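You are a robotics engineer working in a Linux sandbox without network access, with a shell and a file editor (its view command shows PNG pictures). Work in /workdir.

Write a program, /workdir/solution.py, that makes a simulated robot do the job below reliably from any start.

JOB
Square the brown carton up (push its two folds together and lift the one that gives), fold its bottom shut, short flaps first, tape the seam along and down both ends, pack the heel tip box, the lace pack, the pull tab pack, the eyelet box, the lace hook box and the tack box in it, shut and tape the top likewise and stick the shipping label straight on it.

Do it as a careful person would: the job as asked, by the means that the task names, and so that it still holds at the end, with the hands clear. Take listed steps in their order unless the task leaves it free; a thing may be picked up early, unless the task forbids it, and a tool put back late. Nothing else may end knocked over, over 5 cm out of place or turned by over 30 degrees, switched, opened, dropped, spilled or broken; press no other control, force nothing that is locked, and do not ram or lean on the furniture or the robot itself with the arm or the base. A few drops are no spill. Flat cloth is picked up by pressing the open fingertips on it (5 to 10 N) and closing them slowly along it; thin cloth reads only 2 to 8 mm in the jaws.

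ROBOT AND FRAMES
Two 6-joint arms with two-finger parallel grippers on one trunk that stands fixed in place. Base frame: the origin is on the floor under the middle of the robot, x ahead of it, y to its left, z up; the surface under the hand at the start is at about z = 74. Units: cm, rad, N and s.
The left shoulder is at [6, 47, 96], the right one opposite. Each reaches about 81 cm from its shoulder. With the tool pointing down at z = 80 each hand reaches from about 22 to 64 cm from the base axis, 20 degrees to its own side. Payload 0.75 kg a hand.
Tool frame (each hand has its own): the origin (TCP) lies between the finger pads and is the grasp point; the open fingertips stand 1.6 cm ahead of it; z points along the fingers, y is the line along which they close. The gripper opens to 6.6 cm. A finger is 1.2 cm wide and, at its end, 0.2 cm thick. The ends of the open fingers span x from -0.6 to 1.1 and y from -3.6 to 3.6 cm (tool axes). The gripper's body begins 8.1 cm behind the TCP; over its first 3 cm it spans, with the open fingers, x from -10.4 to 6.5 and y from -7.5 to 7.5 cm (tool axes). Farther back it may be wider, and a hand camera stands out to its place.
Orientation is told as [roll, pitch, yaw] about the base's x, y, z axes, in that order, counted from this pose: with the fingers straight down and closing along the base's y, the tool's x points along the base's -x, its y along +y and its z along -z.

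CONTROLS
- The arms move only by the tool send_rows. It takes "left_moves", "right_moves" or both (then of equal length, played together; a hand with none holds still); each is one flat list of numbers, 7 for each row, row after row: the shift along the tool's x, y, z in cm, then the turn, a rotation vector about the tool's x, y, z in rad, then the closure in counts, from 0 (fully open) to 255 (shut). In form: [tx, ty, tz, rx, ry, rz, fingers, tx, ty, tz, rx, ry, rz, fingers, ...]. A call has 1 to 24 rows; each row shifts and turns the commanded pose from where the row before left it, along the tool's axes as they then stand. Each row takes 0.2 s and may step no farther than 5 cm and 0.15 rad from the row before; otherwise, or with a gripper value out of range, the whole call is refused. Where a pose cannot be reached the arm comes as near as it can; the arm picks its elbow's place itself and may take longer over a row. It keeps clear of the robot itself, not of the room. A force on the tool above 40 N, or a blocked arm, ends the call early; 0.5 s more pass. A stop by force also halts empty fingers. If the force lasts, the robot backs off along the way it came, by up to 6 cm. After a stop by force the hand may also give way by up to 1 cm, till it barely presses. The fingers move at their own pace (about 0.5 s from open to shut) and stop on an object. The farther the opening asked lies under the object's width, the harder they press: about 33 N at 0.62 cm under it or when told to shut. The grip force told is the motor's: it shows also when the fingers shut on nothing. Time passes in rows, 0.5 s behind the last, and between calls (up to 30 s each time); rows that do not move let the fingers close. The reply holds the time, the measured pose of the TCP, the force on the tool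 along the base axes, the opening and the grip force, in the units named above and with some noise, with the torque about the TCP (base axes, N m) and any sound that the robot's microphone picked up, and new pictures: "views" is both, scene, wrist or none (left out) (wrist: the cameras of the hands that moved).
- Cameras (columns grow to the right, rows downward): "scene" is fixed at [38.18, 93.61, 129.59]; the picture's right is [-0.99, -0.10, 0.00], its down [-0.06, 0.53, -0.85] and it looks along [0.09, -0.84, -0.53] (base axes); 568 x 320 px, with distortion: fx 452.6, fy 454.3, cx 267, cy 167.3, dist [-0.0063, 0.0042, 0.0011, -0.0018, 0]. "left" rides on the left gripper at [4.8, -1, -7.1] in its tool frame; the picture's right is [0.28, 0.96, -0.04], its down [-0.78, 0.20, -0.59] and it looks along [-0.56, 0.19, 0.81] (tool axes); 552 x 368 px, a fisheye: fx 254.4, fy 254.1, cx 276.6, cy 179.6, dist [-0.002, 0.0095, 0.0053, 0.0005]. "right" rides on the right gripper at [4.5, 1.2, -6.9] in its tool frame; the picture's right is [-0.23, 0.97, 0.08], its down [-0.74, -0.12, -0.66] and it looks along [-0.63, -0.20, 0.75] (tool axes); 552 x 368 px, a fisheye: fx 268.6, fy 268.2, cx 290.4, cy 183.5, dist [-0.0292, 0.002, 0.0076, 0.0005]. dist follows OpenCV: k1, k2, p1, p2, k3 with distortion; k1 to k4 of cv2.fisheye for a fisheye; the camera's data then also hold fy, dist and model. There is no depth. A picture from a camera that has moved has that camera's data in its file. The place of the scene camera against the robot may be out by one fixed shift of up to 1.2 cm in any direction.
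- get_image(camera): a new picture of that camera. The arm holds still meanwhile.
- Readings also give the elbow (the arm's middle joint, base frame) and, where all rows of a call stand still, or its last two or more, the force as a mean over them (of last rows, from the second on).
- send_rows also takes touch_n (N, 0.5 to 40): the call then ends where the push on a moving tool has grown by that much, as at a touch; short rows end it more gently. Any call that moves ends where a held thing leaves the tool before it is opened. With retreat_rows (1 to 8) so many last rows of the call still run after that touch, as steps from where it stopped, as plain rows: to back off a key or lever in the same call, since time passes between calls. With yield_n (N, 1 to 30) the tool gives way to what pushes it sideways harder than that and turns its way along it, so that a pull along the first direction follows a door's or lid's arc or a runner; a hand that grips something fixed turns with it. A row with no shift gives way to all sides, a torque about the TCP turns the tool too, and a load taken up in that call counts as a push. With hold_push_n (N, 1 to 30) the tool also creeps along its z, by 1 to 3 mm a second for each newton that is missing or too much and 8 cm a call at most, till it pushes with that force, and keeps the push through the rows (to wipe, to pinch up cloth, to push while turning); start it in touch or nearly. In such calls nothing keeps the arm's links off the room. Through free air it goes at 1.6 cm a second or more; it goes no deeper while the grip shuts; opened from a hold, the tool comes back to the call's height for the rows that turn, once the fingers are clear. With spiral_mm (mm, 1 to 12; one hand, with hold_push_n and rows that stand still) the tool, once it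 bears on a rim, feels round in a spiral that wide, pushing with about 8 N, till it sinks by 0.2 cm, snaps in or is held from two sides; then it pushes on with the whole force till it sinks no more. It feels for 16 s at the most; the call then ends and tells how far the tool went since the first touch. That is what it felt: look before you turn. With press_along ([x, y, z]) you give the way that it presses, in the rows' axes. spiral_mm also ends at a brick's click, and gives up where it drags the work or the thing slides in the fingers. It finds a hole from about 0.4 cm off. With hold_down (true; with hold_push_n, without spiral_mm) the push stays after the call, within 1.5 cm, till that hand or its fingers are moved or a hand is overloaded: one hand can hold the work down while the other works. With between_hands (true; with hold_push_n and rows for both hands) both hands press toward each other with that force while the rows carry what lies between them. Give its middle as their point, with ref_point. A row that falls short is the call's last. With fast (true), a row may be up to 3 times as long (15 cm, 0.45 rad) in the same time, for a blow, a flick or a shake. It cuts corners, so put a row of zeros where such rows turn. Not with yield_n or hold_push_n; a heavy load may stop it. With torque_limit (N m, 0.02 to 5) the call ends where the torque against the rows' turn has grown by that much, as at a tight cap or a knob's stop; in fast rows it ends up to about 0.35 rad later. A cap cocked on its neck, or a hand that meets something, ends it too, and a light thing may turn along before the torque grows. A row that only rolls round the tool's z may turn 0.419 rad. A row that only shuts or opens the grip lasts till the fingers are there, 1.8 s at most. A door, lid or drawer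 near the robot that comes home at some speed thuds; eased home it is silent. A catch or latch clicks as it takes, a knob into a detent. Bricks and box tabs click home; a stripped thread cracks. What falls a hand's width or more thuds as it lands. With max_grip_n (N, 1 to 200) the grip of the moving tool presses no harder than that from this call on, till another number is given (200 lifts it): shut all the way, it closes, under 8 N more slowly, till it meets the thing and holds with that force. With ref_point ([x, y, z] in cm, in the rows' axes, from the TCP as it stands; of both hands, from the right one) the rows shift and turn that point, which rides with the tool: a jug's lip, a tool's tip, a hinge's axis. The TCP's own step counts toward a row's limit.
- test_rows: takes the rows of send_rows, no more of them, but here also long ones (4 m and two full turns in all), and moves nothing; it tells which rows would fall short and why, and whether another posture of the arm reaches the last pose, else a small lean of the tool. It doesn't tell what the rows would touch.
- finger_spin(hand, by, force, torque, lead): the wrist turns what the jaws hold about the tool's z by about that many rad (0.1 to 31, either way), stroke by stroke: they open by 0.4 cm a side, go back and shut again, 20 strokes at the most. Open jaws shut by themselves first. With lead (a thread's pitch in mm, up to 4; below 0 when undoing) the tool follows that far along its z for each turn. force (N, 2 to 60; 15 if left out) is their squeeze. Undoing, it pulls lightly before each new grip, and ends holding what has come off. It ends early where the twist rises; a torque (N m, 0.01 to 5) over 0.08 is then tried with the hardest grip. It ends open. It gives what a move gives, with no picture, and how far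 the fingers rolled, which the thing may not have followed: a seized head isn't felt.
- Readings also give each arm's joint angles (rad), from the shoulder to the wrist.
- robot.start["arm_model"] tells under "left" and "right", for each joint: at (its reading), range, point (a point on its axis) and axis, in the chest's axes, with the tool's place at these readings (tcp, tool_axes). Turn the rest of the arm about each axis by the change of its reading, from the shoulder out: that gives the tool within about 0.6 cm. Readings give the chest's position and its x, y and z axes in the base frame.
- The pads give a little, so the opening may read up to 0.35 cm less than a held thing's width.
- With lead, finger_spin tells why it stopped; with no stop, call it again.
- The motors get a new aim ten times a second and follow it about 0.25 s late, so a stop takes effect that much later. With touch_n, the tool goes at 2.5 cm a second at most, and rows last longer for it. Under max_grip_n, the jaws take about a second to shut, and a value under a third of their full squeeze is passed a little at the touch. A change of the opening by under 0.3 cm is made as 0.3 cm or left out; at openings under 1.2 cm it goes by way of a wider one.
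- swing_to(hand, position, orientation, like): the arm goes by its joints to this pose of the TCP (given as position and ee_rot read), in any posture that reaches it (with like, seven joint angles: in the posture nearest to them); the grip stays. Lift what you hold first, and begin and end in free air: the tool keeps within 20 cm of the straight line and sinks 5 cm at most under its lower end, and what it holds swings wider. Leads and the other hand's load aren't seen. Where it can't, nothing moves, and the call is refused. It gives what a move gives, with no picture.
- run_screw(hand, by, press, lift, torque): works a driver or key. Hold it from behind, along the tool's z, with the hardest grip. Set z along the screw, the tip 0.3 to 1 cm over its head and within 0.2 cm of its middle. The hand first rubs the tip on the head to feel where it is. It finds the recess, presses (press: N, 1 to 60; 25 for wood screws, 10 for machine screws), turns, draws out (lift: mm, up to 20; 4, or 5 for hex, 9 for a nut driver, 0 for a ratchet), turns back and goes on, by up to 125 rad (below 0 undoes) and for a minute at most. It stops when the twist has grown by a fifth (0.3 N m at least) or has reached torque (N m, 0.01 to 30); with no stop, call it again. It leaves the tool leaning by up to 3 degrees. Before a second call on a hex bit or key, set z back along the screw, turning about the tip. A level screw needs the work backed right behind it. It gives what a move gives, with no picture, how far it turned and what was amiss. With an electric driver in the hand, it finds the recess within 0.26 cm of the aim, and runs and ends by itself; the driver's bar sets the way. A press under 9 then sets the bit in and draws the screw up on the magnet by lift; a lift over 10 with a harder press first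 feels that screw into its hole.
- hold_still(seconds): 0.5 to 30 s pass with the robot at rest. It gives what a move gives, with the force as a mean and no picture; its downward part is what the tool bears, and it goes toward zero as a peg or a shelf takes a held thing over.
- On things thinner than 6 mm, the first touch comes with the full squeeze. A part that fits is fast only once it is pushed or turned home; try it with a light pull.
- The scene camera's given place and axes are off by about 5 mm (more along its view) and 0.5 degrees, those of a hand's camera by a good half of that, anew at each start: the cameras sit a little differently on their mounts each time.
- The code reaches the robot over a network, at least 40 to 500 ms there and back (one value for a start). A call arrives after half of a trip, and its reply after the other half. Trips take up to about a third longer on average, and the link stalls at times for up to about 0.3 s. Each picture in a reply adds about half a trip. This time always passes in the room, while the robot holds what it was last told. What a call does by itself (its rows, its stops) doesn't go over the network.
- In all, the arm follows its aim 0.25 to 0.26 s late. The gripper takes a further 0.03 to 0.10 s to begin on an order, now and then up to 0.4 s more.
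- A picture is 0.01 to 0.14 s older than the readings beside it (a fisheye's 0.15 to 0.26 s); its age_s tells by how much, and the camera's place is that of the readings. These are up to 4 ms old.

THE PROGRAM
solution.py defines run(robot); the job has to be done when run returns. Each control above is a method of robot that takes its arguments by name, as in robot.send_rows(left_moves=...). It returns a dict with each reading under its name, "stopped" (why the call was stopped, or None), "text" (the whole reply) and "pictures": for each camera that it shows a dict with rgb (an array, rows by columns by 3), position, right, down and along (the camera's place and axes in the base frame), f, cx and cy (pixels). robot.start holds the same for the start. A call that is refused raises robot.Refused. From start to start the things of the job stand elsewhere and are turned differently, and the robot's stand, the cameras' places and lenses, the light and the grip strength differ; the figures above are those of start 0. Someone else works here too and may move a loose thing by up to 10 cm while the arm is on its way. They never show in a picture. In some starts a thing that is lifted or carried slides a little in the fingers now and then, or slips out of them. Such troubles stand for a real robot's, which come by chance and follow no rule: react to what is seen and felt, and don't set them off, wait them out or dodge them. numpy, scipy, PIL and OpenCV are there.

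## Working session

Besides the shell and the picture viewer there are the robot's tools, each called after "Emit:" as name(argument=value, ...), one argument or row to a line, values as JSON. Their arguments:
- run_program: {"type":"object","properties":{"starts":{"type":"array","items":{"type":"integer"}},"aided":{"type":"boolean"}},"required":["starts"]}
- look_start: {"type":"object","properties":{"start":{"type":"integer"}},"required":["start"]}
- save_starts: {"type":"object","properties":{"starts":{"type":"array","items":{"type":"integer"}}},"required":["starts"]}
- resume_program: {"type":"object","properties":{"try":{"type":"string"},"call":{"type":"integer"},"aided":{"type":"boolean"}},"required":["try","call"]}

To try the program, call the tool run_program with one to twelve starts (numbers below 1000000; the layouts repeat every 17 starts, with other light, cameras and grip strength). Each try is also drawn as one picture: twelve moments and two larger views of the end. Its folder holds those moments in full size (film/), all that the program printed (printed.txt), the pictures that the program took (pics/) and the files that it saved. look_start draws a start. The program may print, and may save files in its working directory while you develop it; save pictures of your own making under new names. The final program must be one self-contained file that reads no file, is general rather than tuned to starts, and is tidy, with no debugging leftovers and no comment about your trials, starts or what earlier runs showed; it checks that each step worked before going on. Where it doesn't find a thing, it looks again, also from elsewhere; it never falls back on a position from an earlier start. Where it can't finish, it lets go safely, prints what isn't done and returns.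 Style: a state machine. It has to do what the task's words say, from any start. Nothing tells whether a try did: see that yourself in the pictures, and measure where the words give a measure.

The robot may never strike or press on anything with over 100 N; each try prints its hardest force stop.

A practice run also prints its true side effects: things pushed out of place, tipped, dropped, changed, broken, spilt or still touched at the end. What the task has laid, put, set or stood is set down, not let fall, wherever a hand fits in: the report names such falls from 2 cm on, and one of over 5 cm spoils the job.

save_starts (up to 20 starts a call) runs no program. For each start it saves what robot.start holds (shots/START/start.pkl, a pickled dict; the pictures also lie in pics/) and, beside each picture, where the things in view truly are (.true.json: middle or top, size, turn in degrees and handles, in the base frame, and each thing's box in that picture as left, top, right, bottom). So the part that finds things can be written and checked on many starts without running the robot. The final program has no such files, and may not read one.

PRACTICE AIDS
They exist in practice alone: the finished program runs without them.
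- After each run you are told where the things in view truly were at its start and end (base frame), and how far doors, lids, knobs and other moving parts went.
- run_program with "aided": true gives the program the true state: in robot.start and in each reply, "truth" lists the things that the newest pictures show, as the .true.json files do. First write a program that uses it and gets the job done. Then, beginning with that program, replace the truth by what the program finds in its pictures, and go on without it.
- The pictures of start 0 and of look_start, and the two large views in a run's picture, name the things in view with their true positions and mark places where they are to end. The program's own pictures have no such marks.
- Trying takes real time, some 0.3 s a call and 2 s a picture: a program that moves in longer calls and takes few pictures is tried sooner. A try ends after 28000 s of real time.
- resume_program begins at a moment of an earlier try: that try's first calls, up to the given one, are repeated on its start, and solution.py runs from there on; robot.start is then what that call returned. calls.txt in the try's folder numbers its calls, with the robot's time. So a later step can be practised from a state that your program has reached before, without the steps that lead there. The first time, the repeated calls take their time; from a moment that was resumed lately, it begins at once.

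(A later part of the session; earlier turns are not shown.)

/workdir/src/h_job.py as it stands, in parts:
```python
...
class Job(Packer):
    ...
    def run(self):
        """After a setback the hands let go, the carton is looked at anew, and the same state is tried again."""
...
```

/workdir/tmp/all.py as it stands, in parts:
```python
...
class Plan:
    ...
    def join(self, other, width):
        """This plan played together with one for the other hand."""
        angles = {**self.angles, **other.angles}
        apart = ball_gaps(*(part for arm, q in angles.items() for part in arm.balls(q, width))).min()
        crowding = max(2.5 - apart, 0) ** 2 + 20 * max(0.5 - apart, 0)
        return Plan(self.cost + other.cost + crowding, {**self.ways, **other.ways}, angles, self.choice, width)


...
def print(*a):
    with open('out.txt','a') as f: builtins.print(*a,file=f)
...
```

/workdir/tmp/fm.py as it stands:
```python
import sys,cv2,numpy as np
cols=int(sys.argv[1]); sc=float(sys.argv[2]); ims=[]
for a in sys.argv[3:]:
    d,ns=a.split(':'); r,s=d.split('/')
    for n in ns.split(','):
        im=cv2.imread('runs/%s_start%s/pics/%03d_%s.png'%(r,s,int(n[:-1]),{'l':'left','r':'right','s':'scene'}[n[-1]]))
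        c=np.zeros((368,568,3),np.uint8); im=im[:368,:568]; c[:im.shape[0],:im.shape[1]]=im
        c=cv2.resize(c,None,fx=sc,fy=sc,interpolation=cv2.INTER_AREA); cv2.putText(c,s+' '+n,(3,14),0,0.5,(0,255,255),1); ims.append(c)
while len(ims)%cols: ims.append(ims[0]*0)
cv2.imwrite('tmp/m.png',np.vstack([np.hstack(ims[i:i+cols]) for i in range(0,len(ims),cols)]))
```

```bash
cd /workdir && python3 - <<'E'
import cv2,glob,numpy as np
ims=[]
for s in range(366,378):
    f=sorted(glob.glob('runs/147_start%d/film/11_*.png'%s))[0]
    im=cv2.imread(f); cv2.putText(im,str(s),(5,50),0,0.8,(0,255,255),2); ims.append(im)
for k in range(2):
    g=ims[6*k:6*k+6]
    cv2.imwrite('tmp/end%d.png'%k,np.vstack([np.hstack(g[i:i+3]) for i in (0,3)]))
E
for s in 366 371 375; do ls runs/147_start$s/pics | grep png | tail -22 | tr '\n' ' '; echo; done; tail -40 runs/147_start366/calls.txt | cut -c1-150
```

```text
478_left.png 482_scene.png 525_left.png 526_scene.png 533_left.png 534_right.png 535_scene.png 537_left.png 538_right.png 540_right.png 543_right.png 550_right.png 551_scene.png 554_scene.png 567_left.png 568_right.png 569_scene.png 571_right.png 582_left.png 583_right.png 584_scene.png 586_right.png 
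583_left.png 587_scene.png 627_left.png 628_scene.png 635_left.png 636_right.png 637_scene.png 640_left.png 641_right.png 643_right.png 646_right.png 655_right.png 656_scene.png 659_scene.png 671_left.png 672_right.png 673_scene.png 675_right.png 690_left.png 691_right.png 692_scene.png 694_right.png 
460_left.png 464_scene.png 503_left.png 504_scene.png 511_left.png 512_right.png 513_scene.png 515_left.png 516_right.png 518_right.png 521_right.png 532_right.png 533_scene.png 537_scene.png 553_left.png 554_right.png 555_scene.png 558_right.png 572_left.png 573_right.png 574_scene.png 576_right.png 
515 1188.9 s get_image
516 1189.0 s get_image
517 1192.0 s send_rows
518 1196.6 s send_rows
519 1196.7 s get_image
520 1198.1 s send_rows
521 1198.9 s send_rows
522 1199.7 s send_rows
523 1200.4 s send_rows
524 1201.2 s send_rows
525 1202.0 s send_rows
526 1205.2 s send_rows
527 1206.9 s send_rows
528 1210.1 s send_rows
529 1212.3 s send_rows
530 1214.8 s send_rows
531 1216.6 s send_rows
532 1216.7 s get_image
533 1216.8 s get_image
534 1216.9 s get_image
535 1221.5 s send_rows
536 1221.6 s get_image
537 1223.3 s send_rows
538 1224.5 s send_rows
539 1225.2 s send_rows
540 1228.1 s send_rows
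541 1228.9 s send_rows
542 1231.7 s send_rows
543 1232.4 s send_rows
544 1233.4 s send_rows
545 1237.9 s send_rows
546 1238.9 s send_rows
547 1239.0 s get_image
548 1239.1 s get_image
549 1239.2 s get_image
550 1243.8 s send_rows
551 1243.9 s get_image
552 1246.8 s send_rows
553 1250.5 s send_rows
554 1253.8 s send_rows
```

View /workdir/tmp/end0.png

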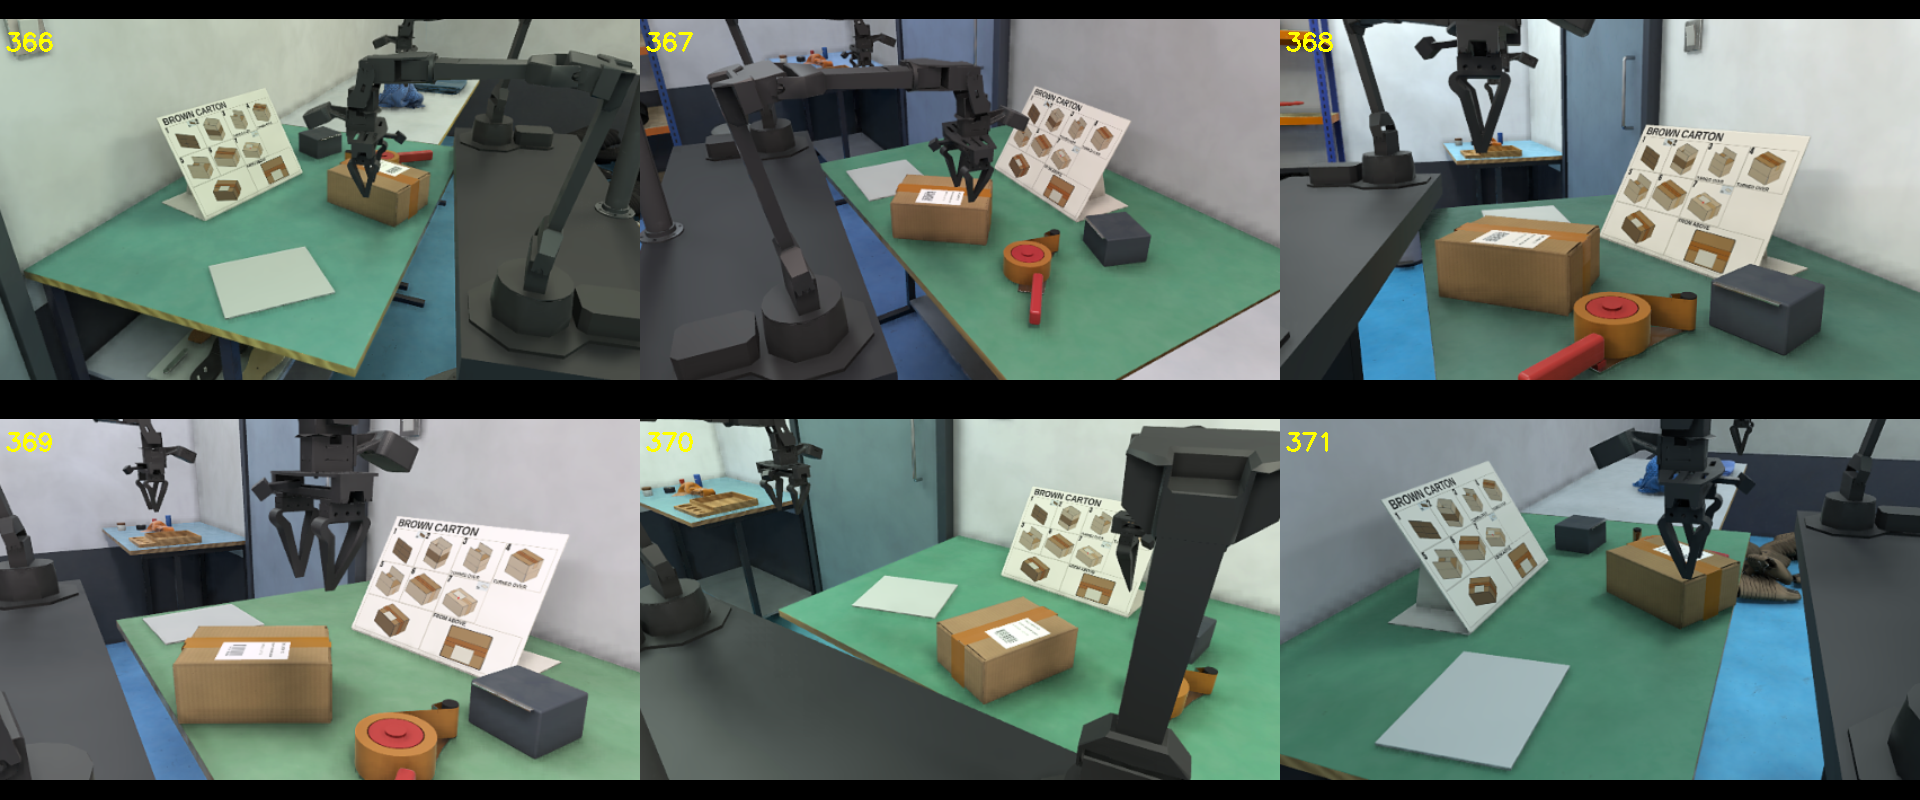

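View /workdir/tmp/end1.png

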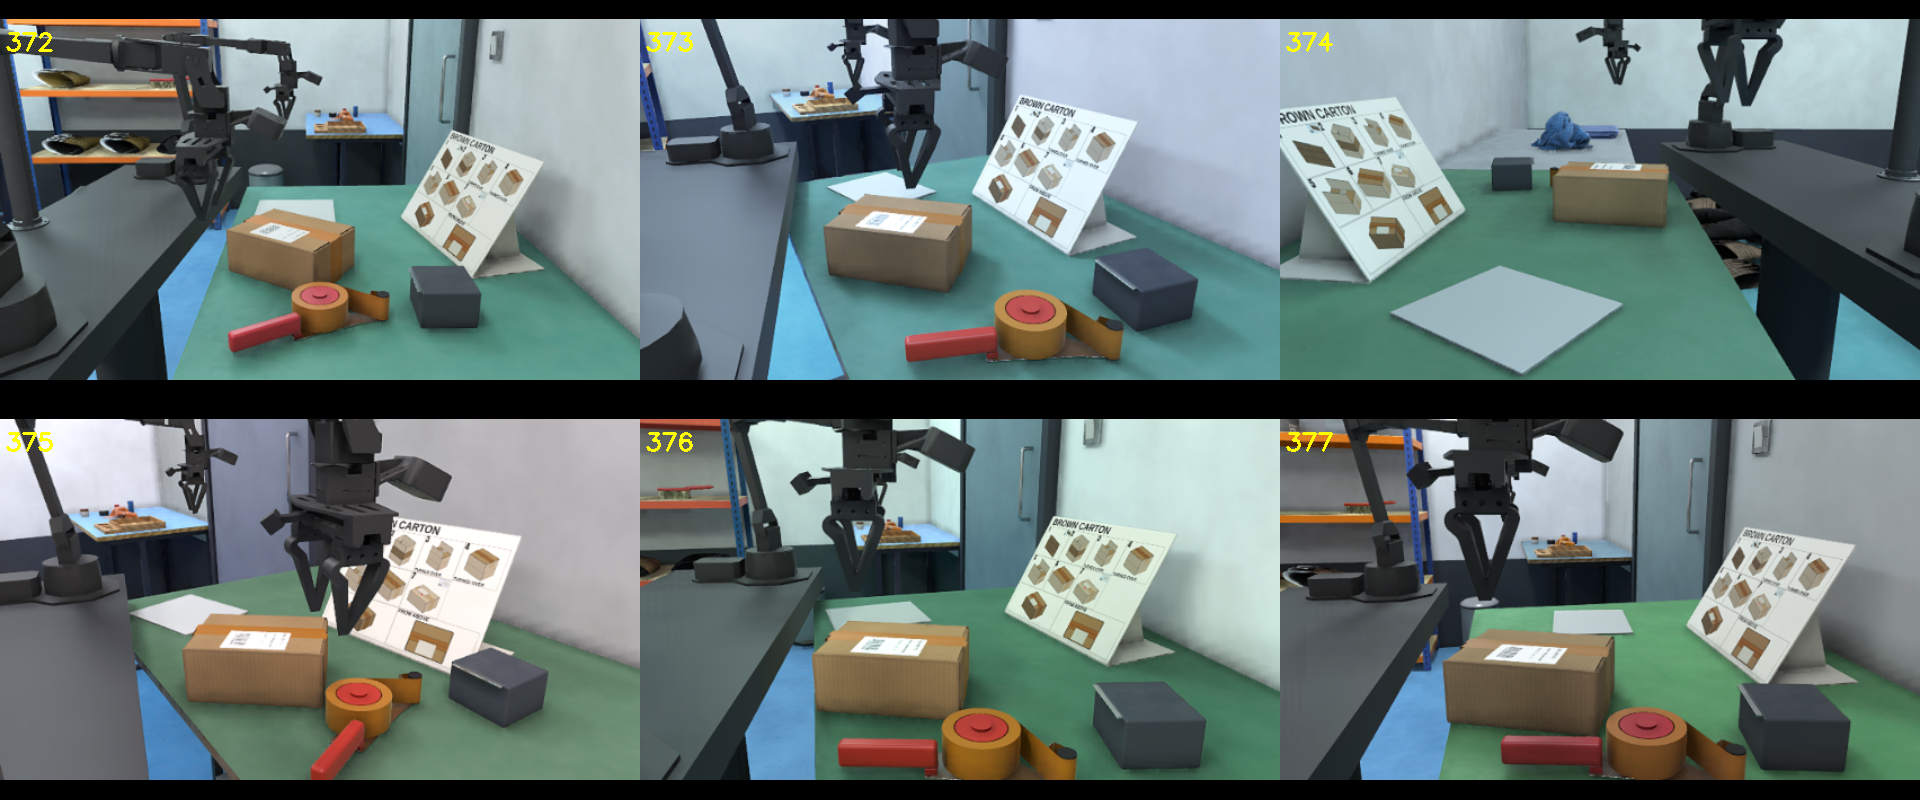

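```bash
cd /workdir && grep -n "under_tape" -r src | head; sed -n "$(grep -n 'def under_tape' solution.py | cut -d: -f1),+75p" solution.py; for s in 366; do ls runs/147_start$s/pics | grep png | tr '\n' ' '; echo; done
```

```text
src/h_job.py:301:            shares.append(under_tape(views, strip[:2], strip[2:]).mean())
src/e_see.py:373:def under_tape(views, spots, bare):
def under_tape(views, spots, bare):
    """Which spots are not seen to lack tape: it is deeper in colour than the bare card beside it, or it glares."""
    votes, normal = 0, unit(np.cross(spots[0, 1] - spots[0, 0], spots[1, 0] - spots[0, 0]))
    for view in views:
        tape, card = (sample(view.colour, view.project(points)) for points in (spots, bare))
        deeper = (view.hues(tape) - view.hues(card)) @ unit(ROLL[:2])
        glare = np.log((tape.sum(-1) + 9) / (card.sum(-1) + 9))
        away = np.linalg.norm(spots - view.pose.p, axis=-1)
        plain = view.shows(spots) & view.shows(bare) & (np.abs((spots - view.pose.p) @ normal) > 0.27 * away)
        votes += plain * np.clip(np.maximum(deeper, glare) - 0.1, -0.1, 0.1) / away ** 2
    return votes >= 0


def carton_shifts(views, expected):
    """By how much a carton may have been moved and turned, going by the room that all the pictures leave for it."""
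    site = Pose(expected.middle(), rz(yaw_of(expected.pose)))
    half, guesses = site.inv()(expected.boxes().corners()).max((0, 1)), [(0, site)]
    for grid in (plan_grid(site(0, 0, z), 50, 1.0) for z in (0, 0.9 * half[2])):
        plan = np.prod([plan_view([view], grid, CARDBOARD) + ~view.shows(grid) / 4 for view in views],
                       0) ** (1.5 / len(views))
        guesses += matches(grid, range(0, 180, 6), 30, (np.float32(plan), oblong(half), 4), count=2)
    return [(*(pose.p - site.p)[:2], wrap(yaw_of(pose) + more - yaw_of(site), math.pi)) for _, pose in guesses
            for more in (-0.25, 0.25)]


def fit_carton(views, expected, taped, shift=(0, 0, 0)):
    """The fit of a carton that is about as expected, and that carton; taped are the ends that are known to be shut."""
    def carton(x):
        seen = Carton(expected.pose, x[3], expected.folds).at(*x[:3])
        seen.upper_folds()[:] = x[4:]
        return seen

    loose = expected.stands() and expected.upper_end() not in taped
    spread = [4, 4, 0.3, 0.02 if taped or expected.is_flat() else 0.25] + [0.3 if loose else 0.02] * 4
    start = np.r_[expected.site() + shift, expected.corner, expected.upper_folds()]
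    fit = Fit(views, lambda x: carton(x).boxes(), start, spread, CARDBOARD, 0.8, 1.0).run(50, 35, 20, 10, 6)
    folds = np.radians(np.arange(-32, 108, 4))
    for i, flap in enumerate(expected.upper_parts() if loose else (), 4):
        support = []
        for fit.x[i] in folds:
            more = fit.x[i] - start[i]
            support.append(fit.support(flap) - min((more / 0.2) ** 2, 6) - 20 * max(more - 0.5, 0))
        fit.x[i] = fit.start[i] = folds[np.argmax(support)]
    return fit.run(5, 3, 3), carton(fit.x)


# ---- Working and looking ----

class Worker(Body):
    """The arms in the room: what stands where, and planned moves among it."""

    def __init__(self, robot):
        super().__init__(robot)
        self.table = 74.0
        self.outline = None
        self.carton = None
        self.things = {}
        self.setbacks = 0

    @property
    def limit(self):
        """The highest cost of a plan that is carried out; after setbacks a tighter one will do."""
        return 14 + 4 * self.setbacks

    @staticmethod
    def check(holds, complaint):
        if not holds:
            raise Setback(complaint)

    def other(self, arm):
        return self.right if arm is self.left else self.left

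    def space(self, arm, touch=(), without=(), width=None, other=None, extra=()):
        """The room for one arm, with the other one in a posture; the parts of the carton go by their numbers."""
        groups = dict(self.things, extra=extra, table=[(Pose((60, 0, self.table - 10)), (60, 90, 10))])
        groups.update({k: [part] for k, part in enumerate(self.carton.boxes().parts if self.carton else ())})
000_left.png 000_right.png 000_scene.png 004_left.png 005_right.png 006_scene.png 009_left.png 010_right.png 013_left.png 014_right.png 018_left.png 020_left.png 023_left.png 025_left.png 029_left.png 032_left.png 034_left.png 037_left.png 041_right.png 045_right.png 049_right.png 052_right.png 054_right.png 057_right.png 061_right.png 063_right.png 069_left.png 071_left.png 074_left.png 077_scene.png 088_left.png 089_right.png 090_scene.png 092_scene.png 110_left.png 111_right.png 112_scene.png 114_scene.png 124_left.png 125_right.png 126_scene.png 128_scene.png 137_left.png 138_right.png 139_scene.png 142_scene.png 148_left.png 149_right.png 150_scene.png 154_scene.png 163_left.png 164_right.png 165_scene.png 168_scene.png 174_left.png 175_right.png 176_scene.png 178_right.png 180_right.png 193_left.png 196_left.png 200_scene.png 246_left.png 247_scene.png 256_left.png 257_right.png 258_scene.png 260_left.png 261_right.png 264_scene.png 270_left.png 271_right.png 272_scene.png 275_scene.png 285_left.png 286_right.png 287_scene.png 289_left.png 291_left.png 297_scene.png 303_left.png 304_scene.png 306_left.png 308_left.png 313_scene.png 320_left.png 321_scene.png 323_left.png 326_left.png 332_scene.png 339_left.png 340_scene.png 342_left.png 344_left.png 349_scene.png 355_left.png 356_scene.png 358_left.png 360_left.png 365_scene.png 372_left.png 373_scene.png 375_left.png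 378_left.png 384_scene.png 390_left.png 391_scene.png 394_scene.png 402_left.png 403_right.png 404_scene.png 406_scene.png 411_left.png 412_right.png 413_scene.png 416_scene.png 425_left.png 426_right.png 427_scene.png 430_scene.png 437_left.png 438_right.png 439_scene.png 443_scene.png 451_left.png 452_right.png 453_scene.png 456_scene.png 462_left.png 463_right.png 464_scene.png 466_right.png 468_right.png 476_left.png 478_left.png 482_scene.png 525_left.png 526_scene.png 533_left.png 534_right.png 535_scene.png 537_left.png 538_right.png 540_right.png 543_right.png 550_right.png 551_scene.png 554_scene.png 567_left.png 568_right.png 569_scene.png 571_right.png 582_left.png 583_right.png 584_scene.png 586_right.png 
```

```bash
cd /workdir && for s in 371 373 375; do echo == $s; grep -v -E "s (send_rows|get_image|hold_still|test_rows|swing_to)$" runs/147_start$s/calls.txt | grep -i -v touch | head -20; done; grep -n -E "open\(|imwrite|imread|pickle|truth|print\(" solution.py; grep -n -i -E "#.*(start [0-9]|trial|run [0-9]|earlier|debug)" solution.py | head
```

```text
== 371
== 373
== 375
2604:        print("Not done: " + self.undone())
2624:        print("%s: %s" % (state.__name__, trouble))
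```

```bash
cd /workdir && sed -n 255,335p src/h_job.py; python3 tmp/fm.py 4 0.85 147/366:246l,256l,257r,260l,261r,258s,525l,533l,534r,537l,538r,535s
```

```text
        landing = -11 + np.clip(self.roller(self.right.pose)[0] + LONG / 2 + CARD, 0, 1.5)
        stages = [(max(s, landing), lean, press) for s, lean, press in self.FAR_HALF[6:]]
        self.roll(*self.FAR_HALF[4:6], stages[0])
        press = self.roll_firmly(stages[1:], 1.6)
        self.go({left: far.ways[left][1:2]})
        self.travel({left: near.angles[left][0]}, SHUT)
        self.go({left: near.ways[left][2:3]}, pace=1.0)
        self.press({left: -UP}, 21, 1.8)
        self.roll_firmly(self.NEAR_HALF[1:4], 1.6, press)
        self.cut_tape(self.roll_firmly(self.NEAR_HALF[7:10], 1.5, self.round_edge()))
        self.go({left: near.ways[left][1:2]})

    def round_edge(self):
        """Bring the roller onto the near end, and press till the tape takes. Gives the press.

        The press may pry the jaws open, which turns the roller down and aside; the hand makes up for that.
        """
        arm, (s, lean, press) = self.right, self.NEAR_HALF[7]
        self.roll(*self.NEAR_HALF[4:7])
        self.settle(arm, within=0.4)
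        width, track, rips = arm.width, self.track, self.rips()
        self.roll((s, lean, press))
        while self.rips() == rips and press < 3.4:
            pried = np.clip(arm.width - width, 0, 0.4)
            self.track, press = track - 4 * pried, press + 0.5
            self.roll((s, lean + 2 * (press - 2), press), higher=7 * pried)
            print("   pried %.2f" % pried)
        return press

    def cut_tape(self, press):
        """Tip the blade into the tape and draw back; again and farther, if no snap is heard."""
        end, lean, _ = self.NEAR_HALF[9]
        for tipped in (30, 25, 20):
            self.roll((end, lean, press), (end, tipped, press - 1))
            if not self.tape_hangs_on():
                break
        self.roll(*self.NEAR_HALF[-2:])

    def tape_seen(self, views):
        """The share of the seam, and of the strip down each end, that the pictures show under tape."""
        lid, shares = self.carton.lid(), []
        views = views + self.look(*((arm, lid(end * LONG / 2, 0, -3), 24, lid.R @ (-end, 0, -1)) for arm, end in ((self.left, 1), (self.right, -1))))
        for view in views:
            view.hide(self.carton.boxes())
        for first, last in ((-11, 11), (-18, -15), (15, 18)):
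            strip = np.array([[on_tape_line(lid, s, 0, ROLLER - 0.1)(0, 0, y) for s in np.linspace(first, last, 12)] for y in (-0.8, 0.8, -5, 5)])
            shares.append(under_tape(views, strip[:2], strip[2:]).mean())
        return shares


def on_label(place, x, z, skew, dip, spin):
    """The hand at a label; however skew it holds, the label bends straight across."""
    return place * tips((x, 0, z), ry(rad(dip)) @ aim(skew, 0, spin), 0.25)


class Packer(Taper):
    """Putting the goods in and the label on."""
    # The end and the side of the carton's floor for each item.
    SLOTS = {"heel tip box": (1, 1), "lace pack": (1, -1), "pull tab pack": (-1, 1), "eyelet box": (-1, -1), "lace hook box": (0, 1), "tack box": (0, -1)}

    def __init__(self, robot):
        super().__init__(robot)
        self.halves = {}
        self.waiting, self.lifted, self.packed = list(ITEMS), set(), {}
        self.label, self.label_laid = None, None
        self.carried = None

    def note_item(self, name, foot):
        self.things[name] = [(foot.ahead(self.halves[name][2]), self.halves[name])]

    def floor(self):
        """Frame on the carton's floor, with x along it and away from the left shoulder."""
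        along = self.carton.pose.R[:, 0] * np.sign(self.carton.pose.R[:, 0] @ (self.carton.middle() - self.left.link.shoulder))
        return Pose((*self.carton.middle()[:2], self.table + 2 * CARD), axes(UP, x=along))

    def slot(self, name):
        """How far along its row an item goes: to an end wall, or midway between its neighbours."""
        end, row = self.SLOTS[name]
        if end:
            return self.packed.get(name) or end * (LONG / 2 - 0.5 - self.halves[name][0])
        return sum(self.slot(other) - side * self.halves[other][0] for other, (side, r) in self.SLOTS.items() if side and r == row) / 2
```

View /workdir/tmp/m.png

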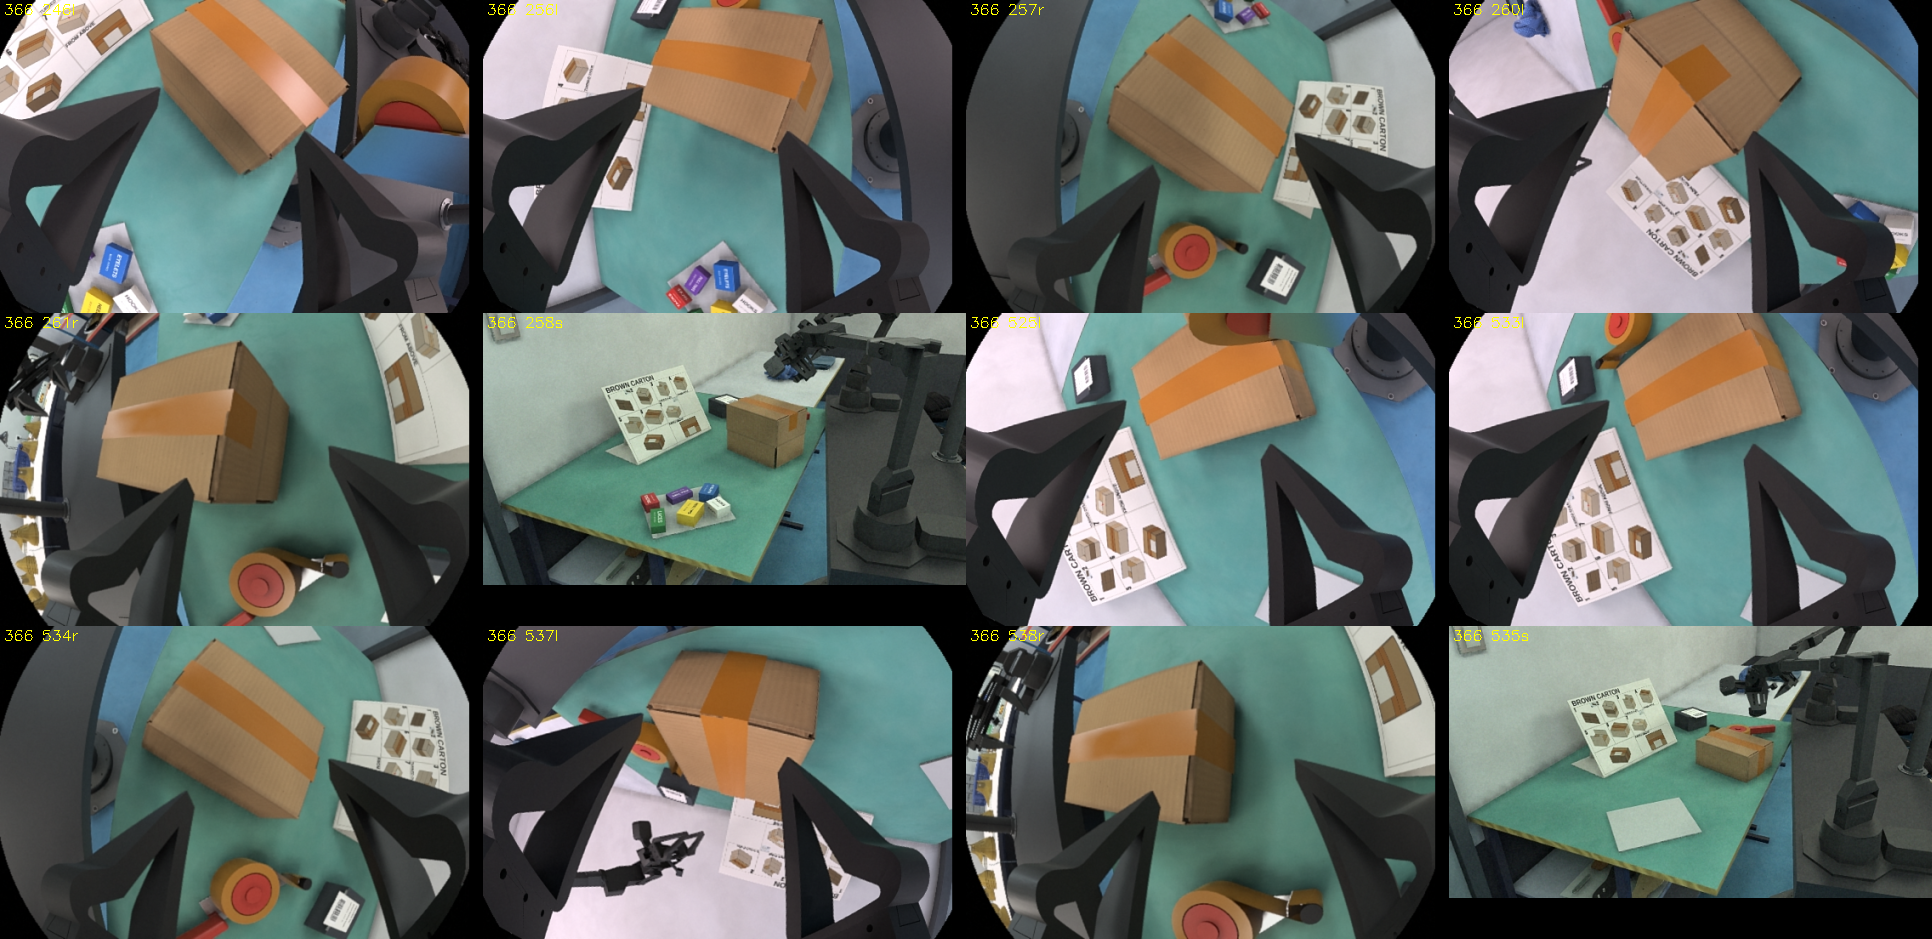

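```bash
cd /workdir && python3 - <<'E'
import glob,os,re,subprocess,shutil
args={}
for s in range(367,378):
    fs=sorted(os.path.basename(f) for f in glob.glob('runs/147_start%d/pics/*.png'%s))
    seq=[(int(f.split('_')[0]),f.split('_')[1][0]) for f in fs]
    out=[]
    for i in range(1,len(seq)-7):
        if seq[i][0]-seq[i-1][0]>28 and ''.join(c for _,c in seq[i:i+2])=='ls':
            t=''.join(c for _,c in seq[i:i+16]); k=t.find('lrslr')
            out+=['%d%s'%seq[i+k+3],'%d%s'%seq[i+k+4]]
    print(s,out); args[s]='147/%d:%s'%(s,','.join(out))
for k,g in enumerate(((367,368,369,370),(371,372,373,374),(375,376,377))):
    subprocess.run(['python3','tmp/fm.py','4','0.8']+[args[s] for s in g]); shutil.copy('tmp/m.png','tmp/ends%d.png'%k)
E
```

```text
367 ['255l', '256r', '512l', '513r']
368 ['254l', '255r', '523l', '524r']
369 ['238l', '239r', '505l', '506r']
370 ['268l', '269r', '545l', '546r']
371 ['264l', '265r', '640l', '641r']
372 ['257l', '258r', '560l', '561r']
373 ['245l', '246r', '526l', '527r']
374 ['252l', '253r', '544l', '545r']
375 ['257l', '258r', '515l', '516r']
376 ['260l', '261r', '559l', '560r']
377 ['269l', '270r', '554l', '555r']
```

View /workdir/tmp/ends0.png

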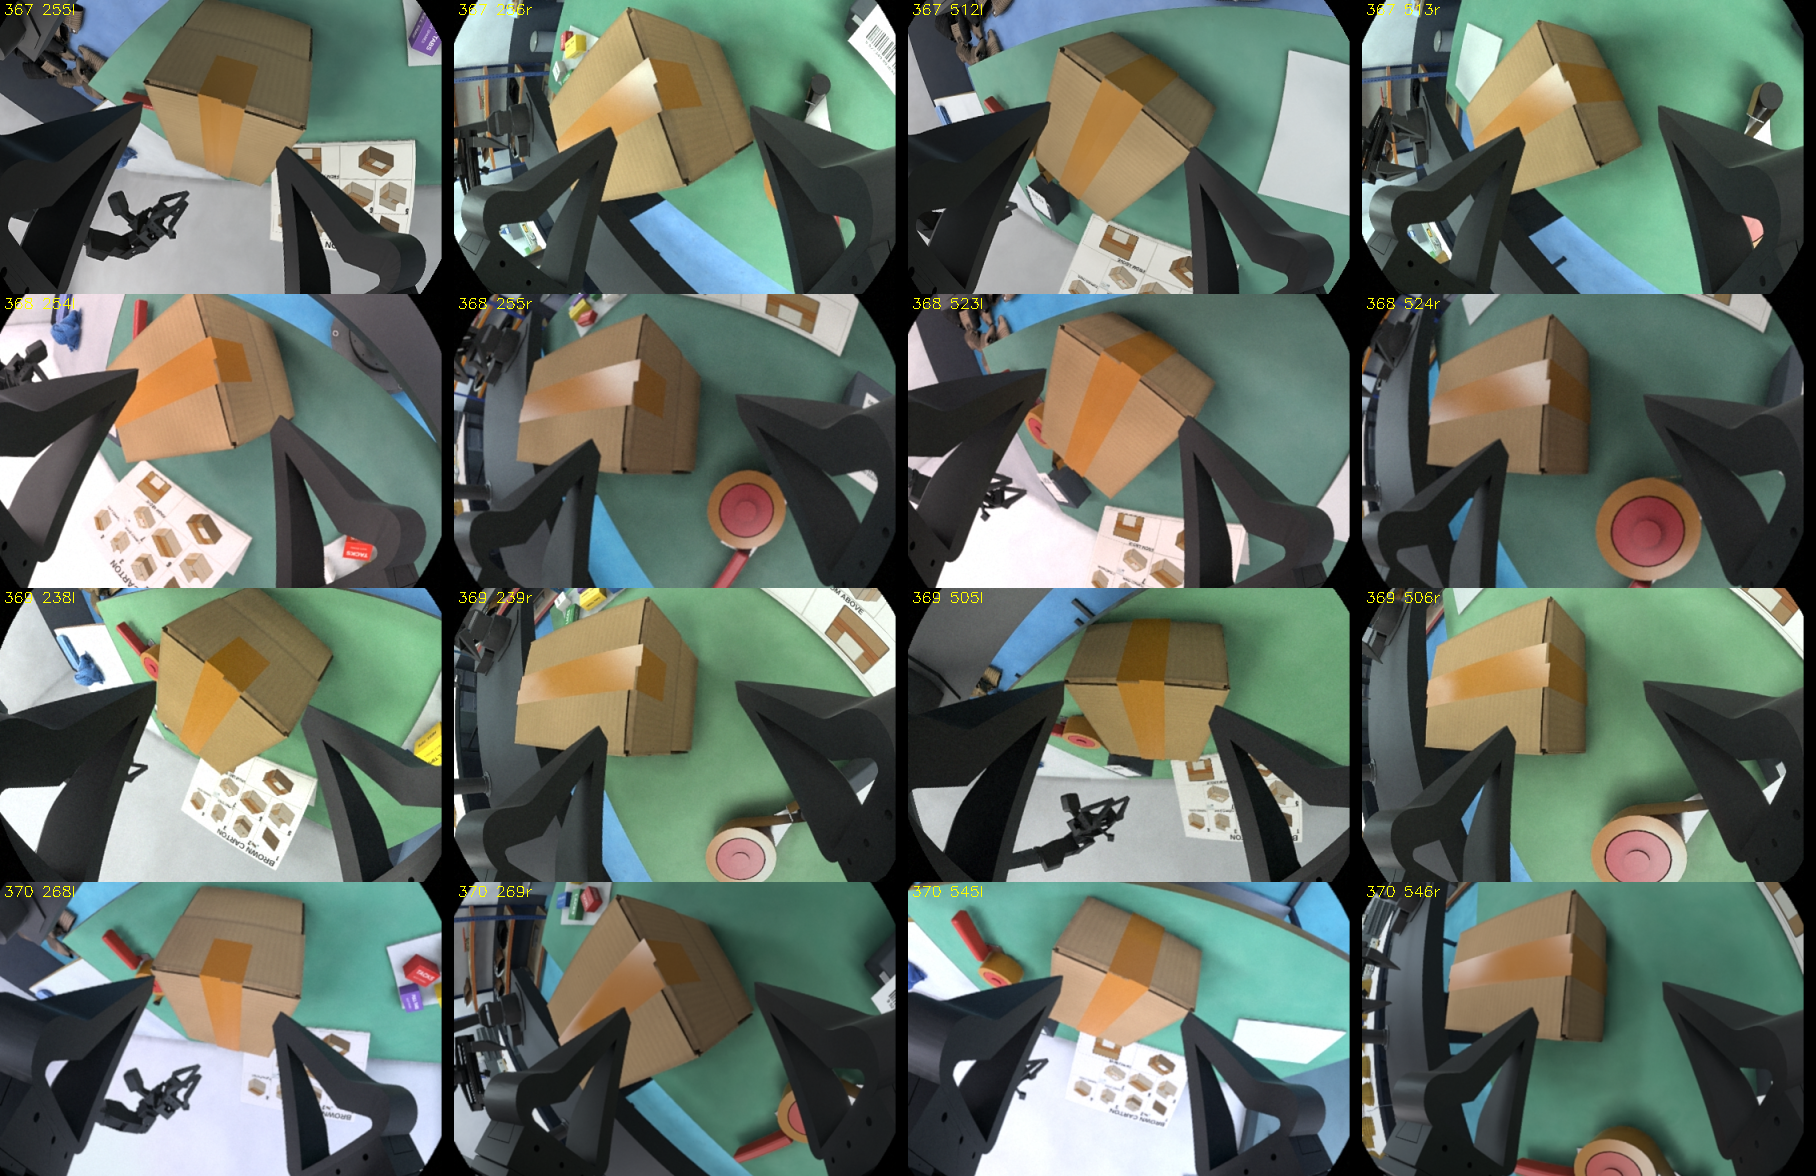

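View /workdir/tmp/ends1.png

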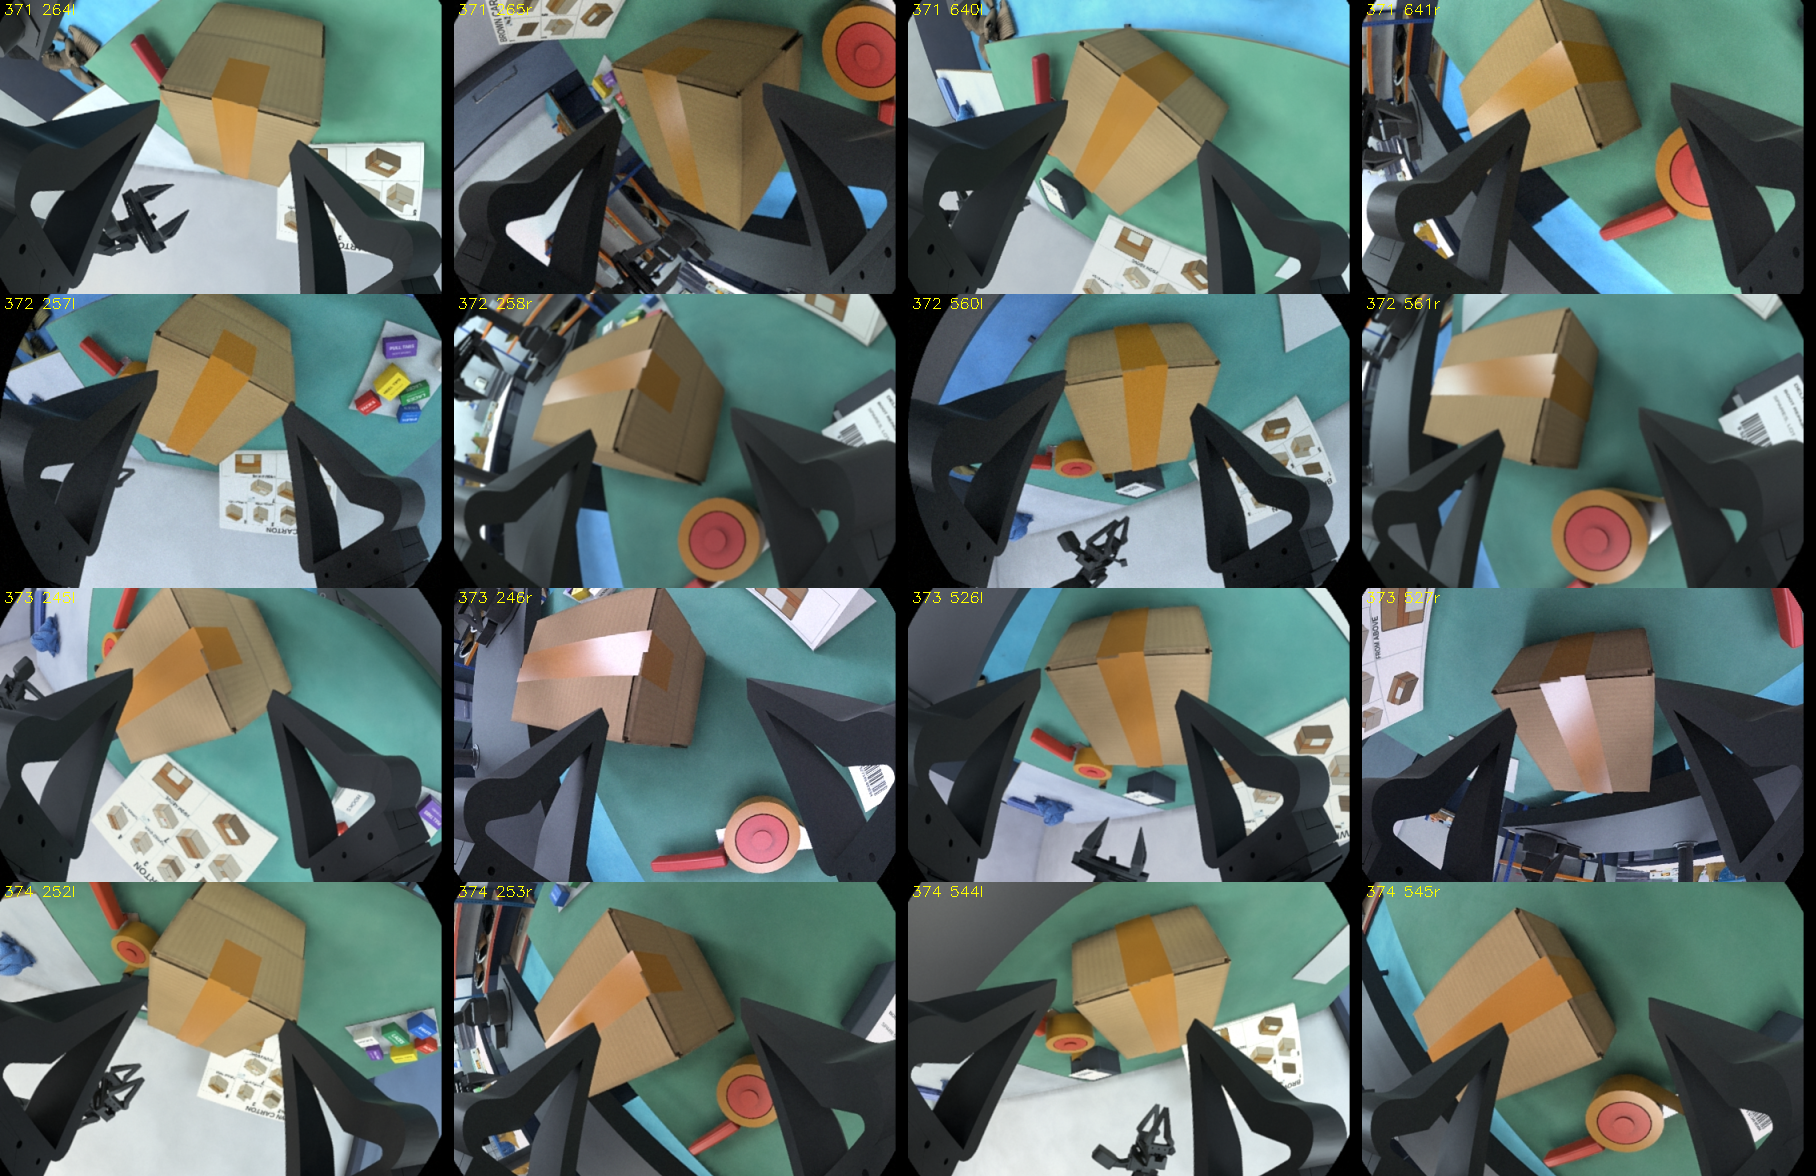

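View /workdir/tmp/ends2.png

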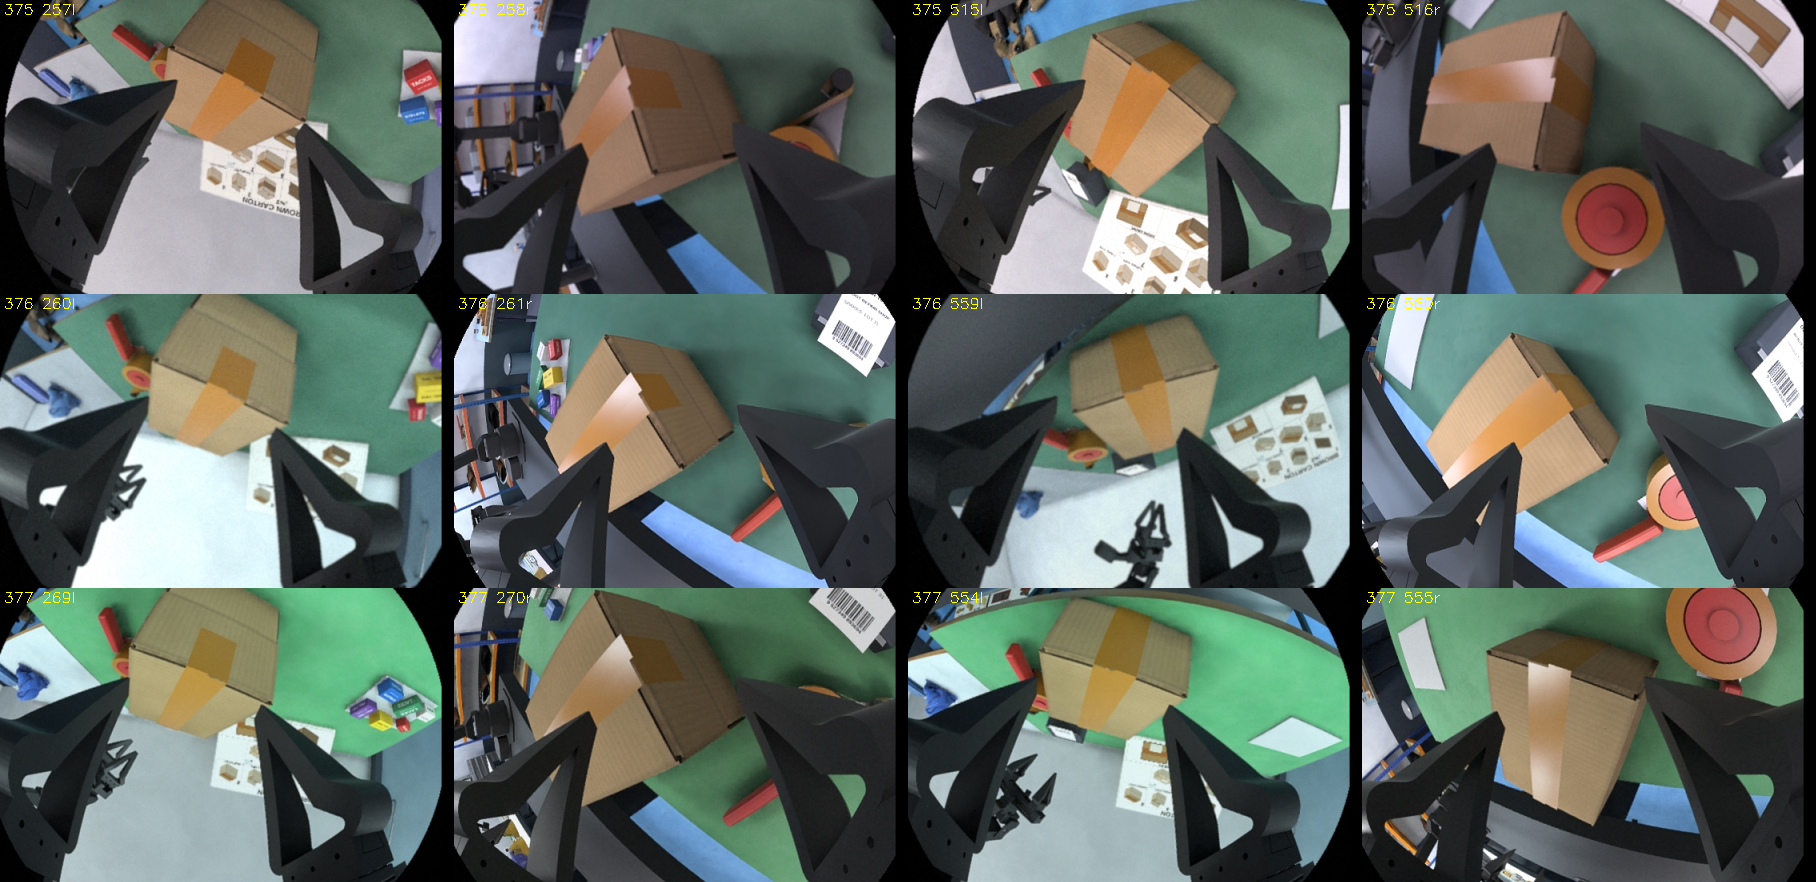

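```bash
cd /workdir && cmp solution.py runs/147_start377/solution.py && echo "identical to the tested file"; grep -c "pried %" solution.py; python3 - <<'E'
import glob,os,subprocess
args=[]
for s in range(366,378):
    fs=sorted(os.path.basename(f) for f in glob.glob('runs/147_start%d/pics/*.png'%s))
    seq=[(int(f.split('_')[0]),f.split('_')[1][0]) for f in fs]
    gaps=[i for i in range(1,len(seq)-2) if seq[i][0]-seq[i-1][0]>28 and ''.join(c for _,c in seq[i:i+2])=='ls']
    t=''.join(c for _,c in seq[:gaps[-1]-6]); k=t.rfind('lsls')
    args.append('147/%d:%d%s'%(s,*seq[k+2]))
print(args); subprocess.run(['python3','tmp/fm.py','4','0.85']+args)
E
```

```text
identical to the tested file
0
['147/366:390l', '147/367:387l', '147/368:386l', '147/369:371l', '147/370:416l', '147/371:480l', '147/372:409l', '147/373:392l', '147/374:382l', '147/375:381l', '147/376:415l', '147/377:415l']
```

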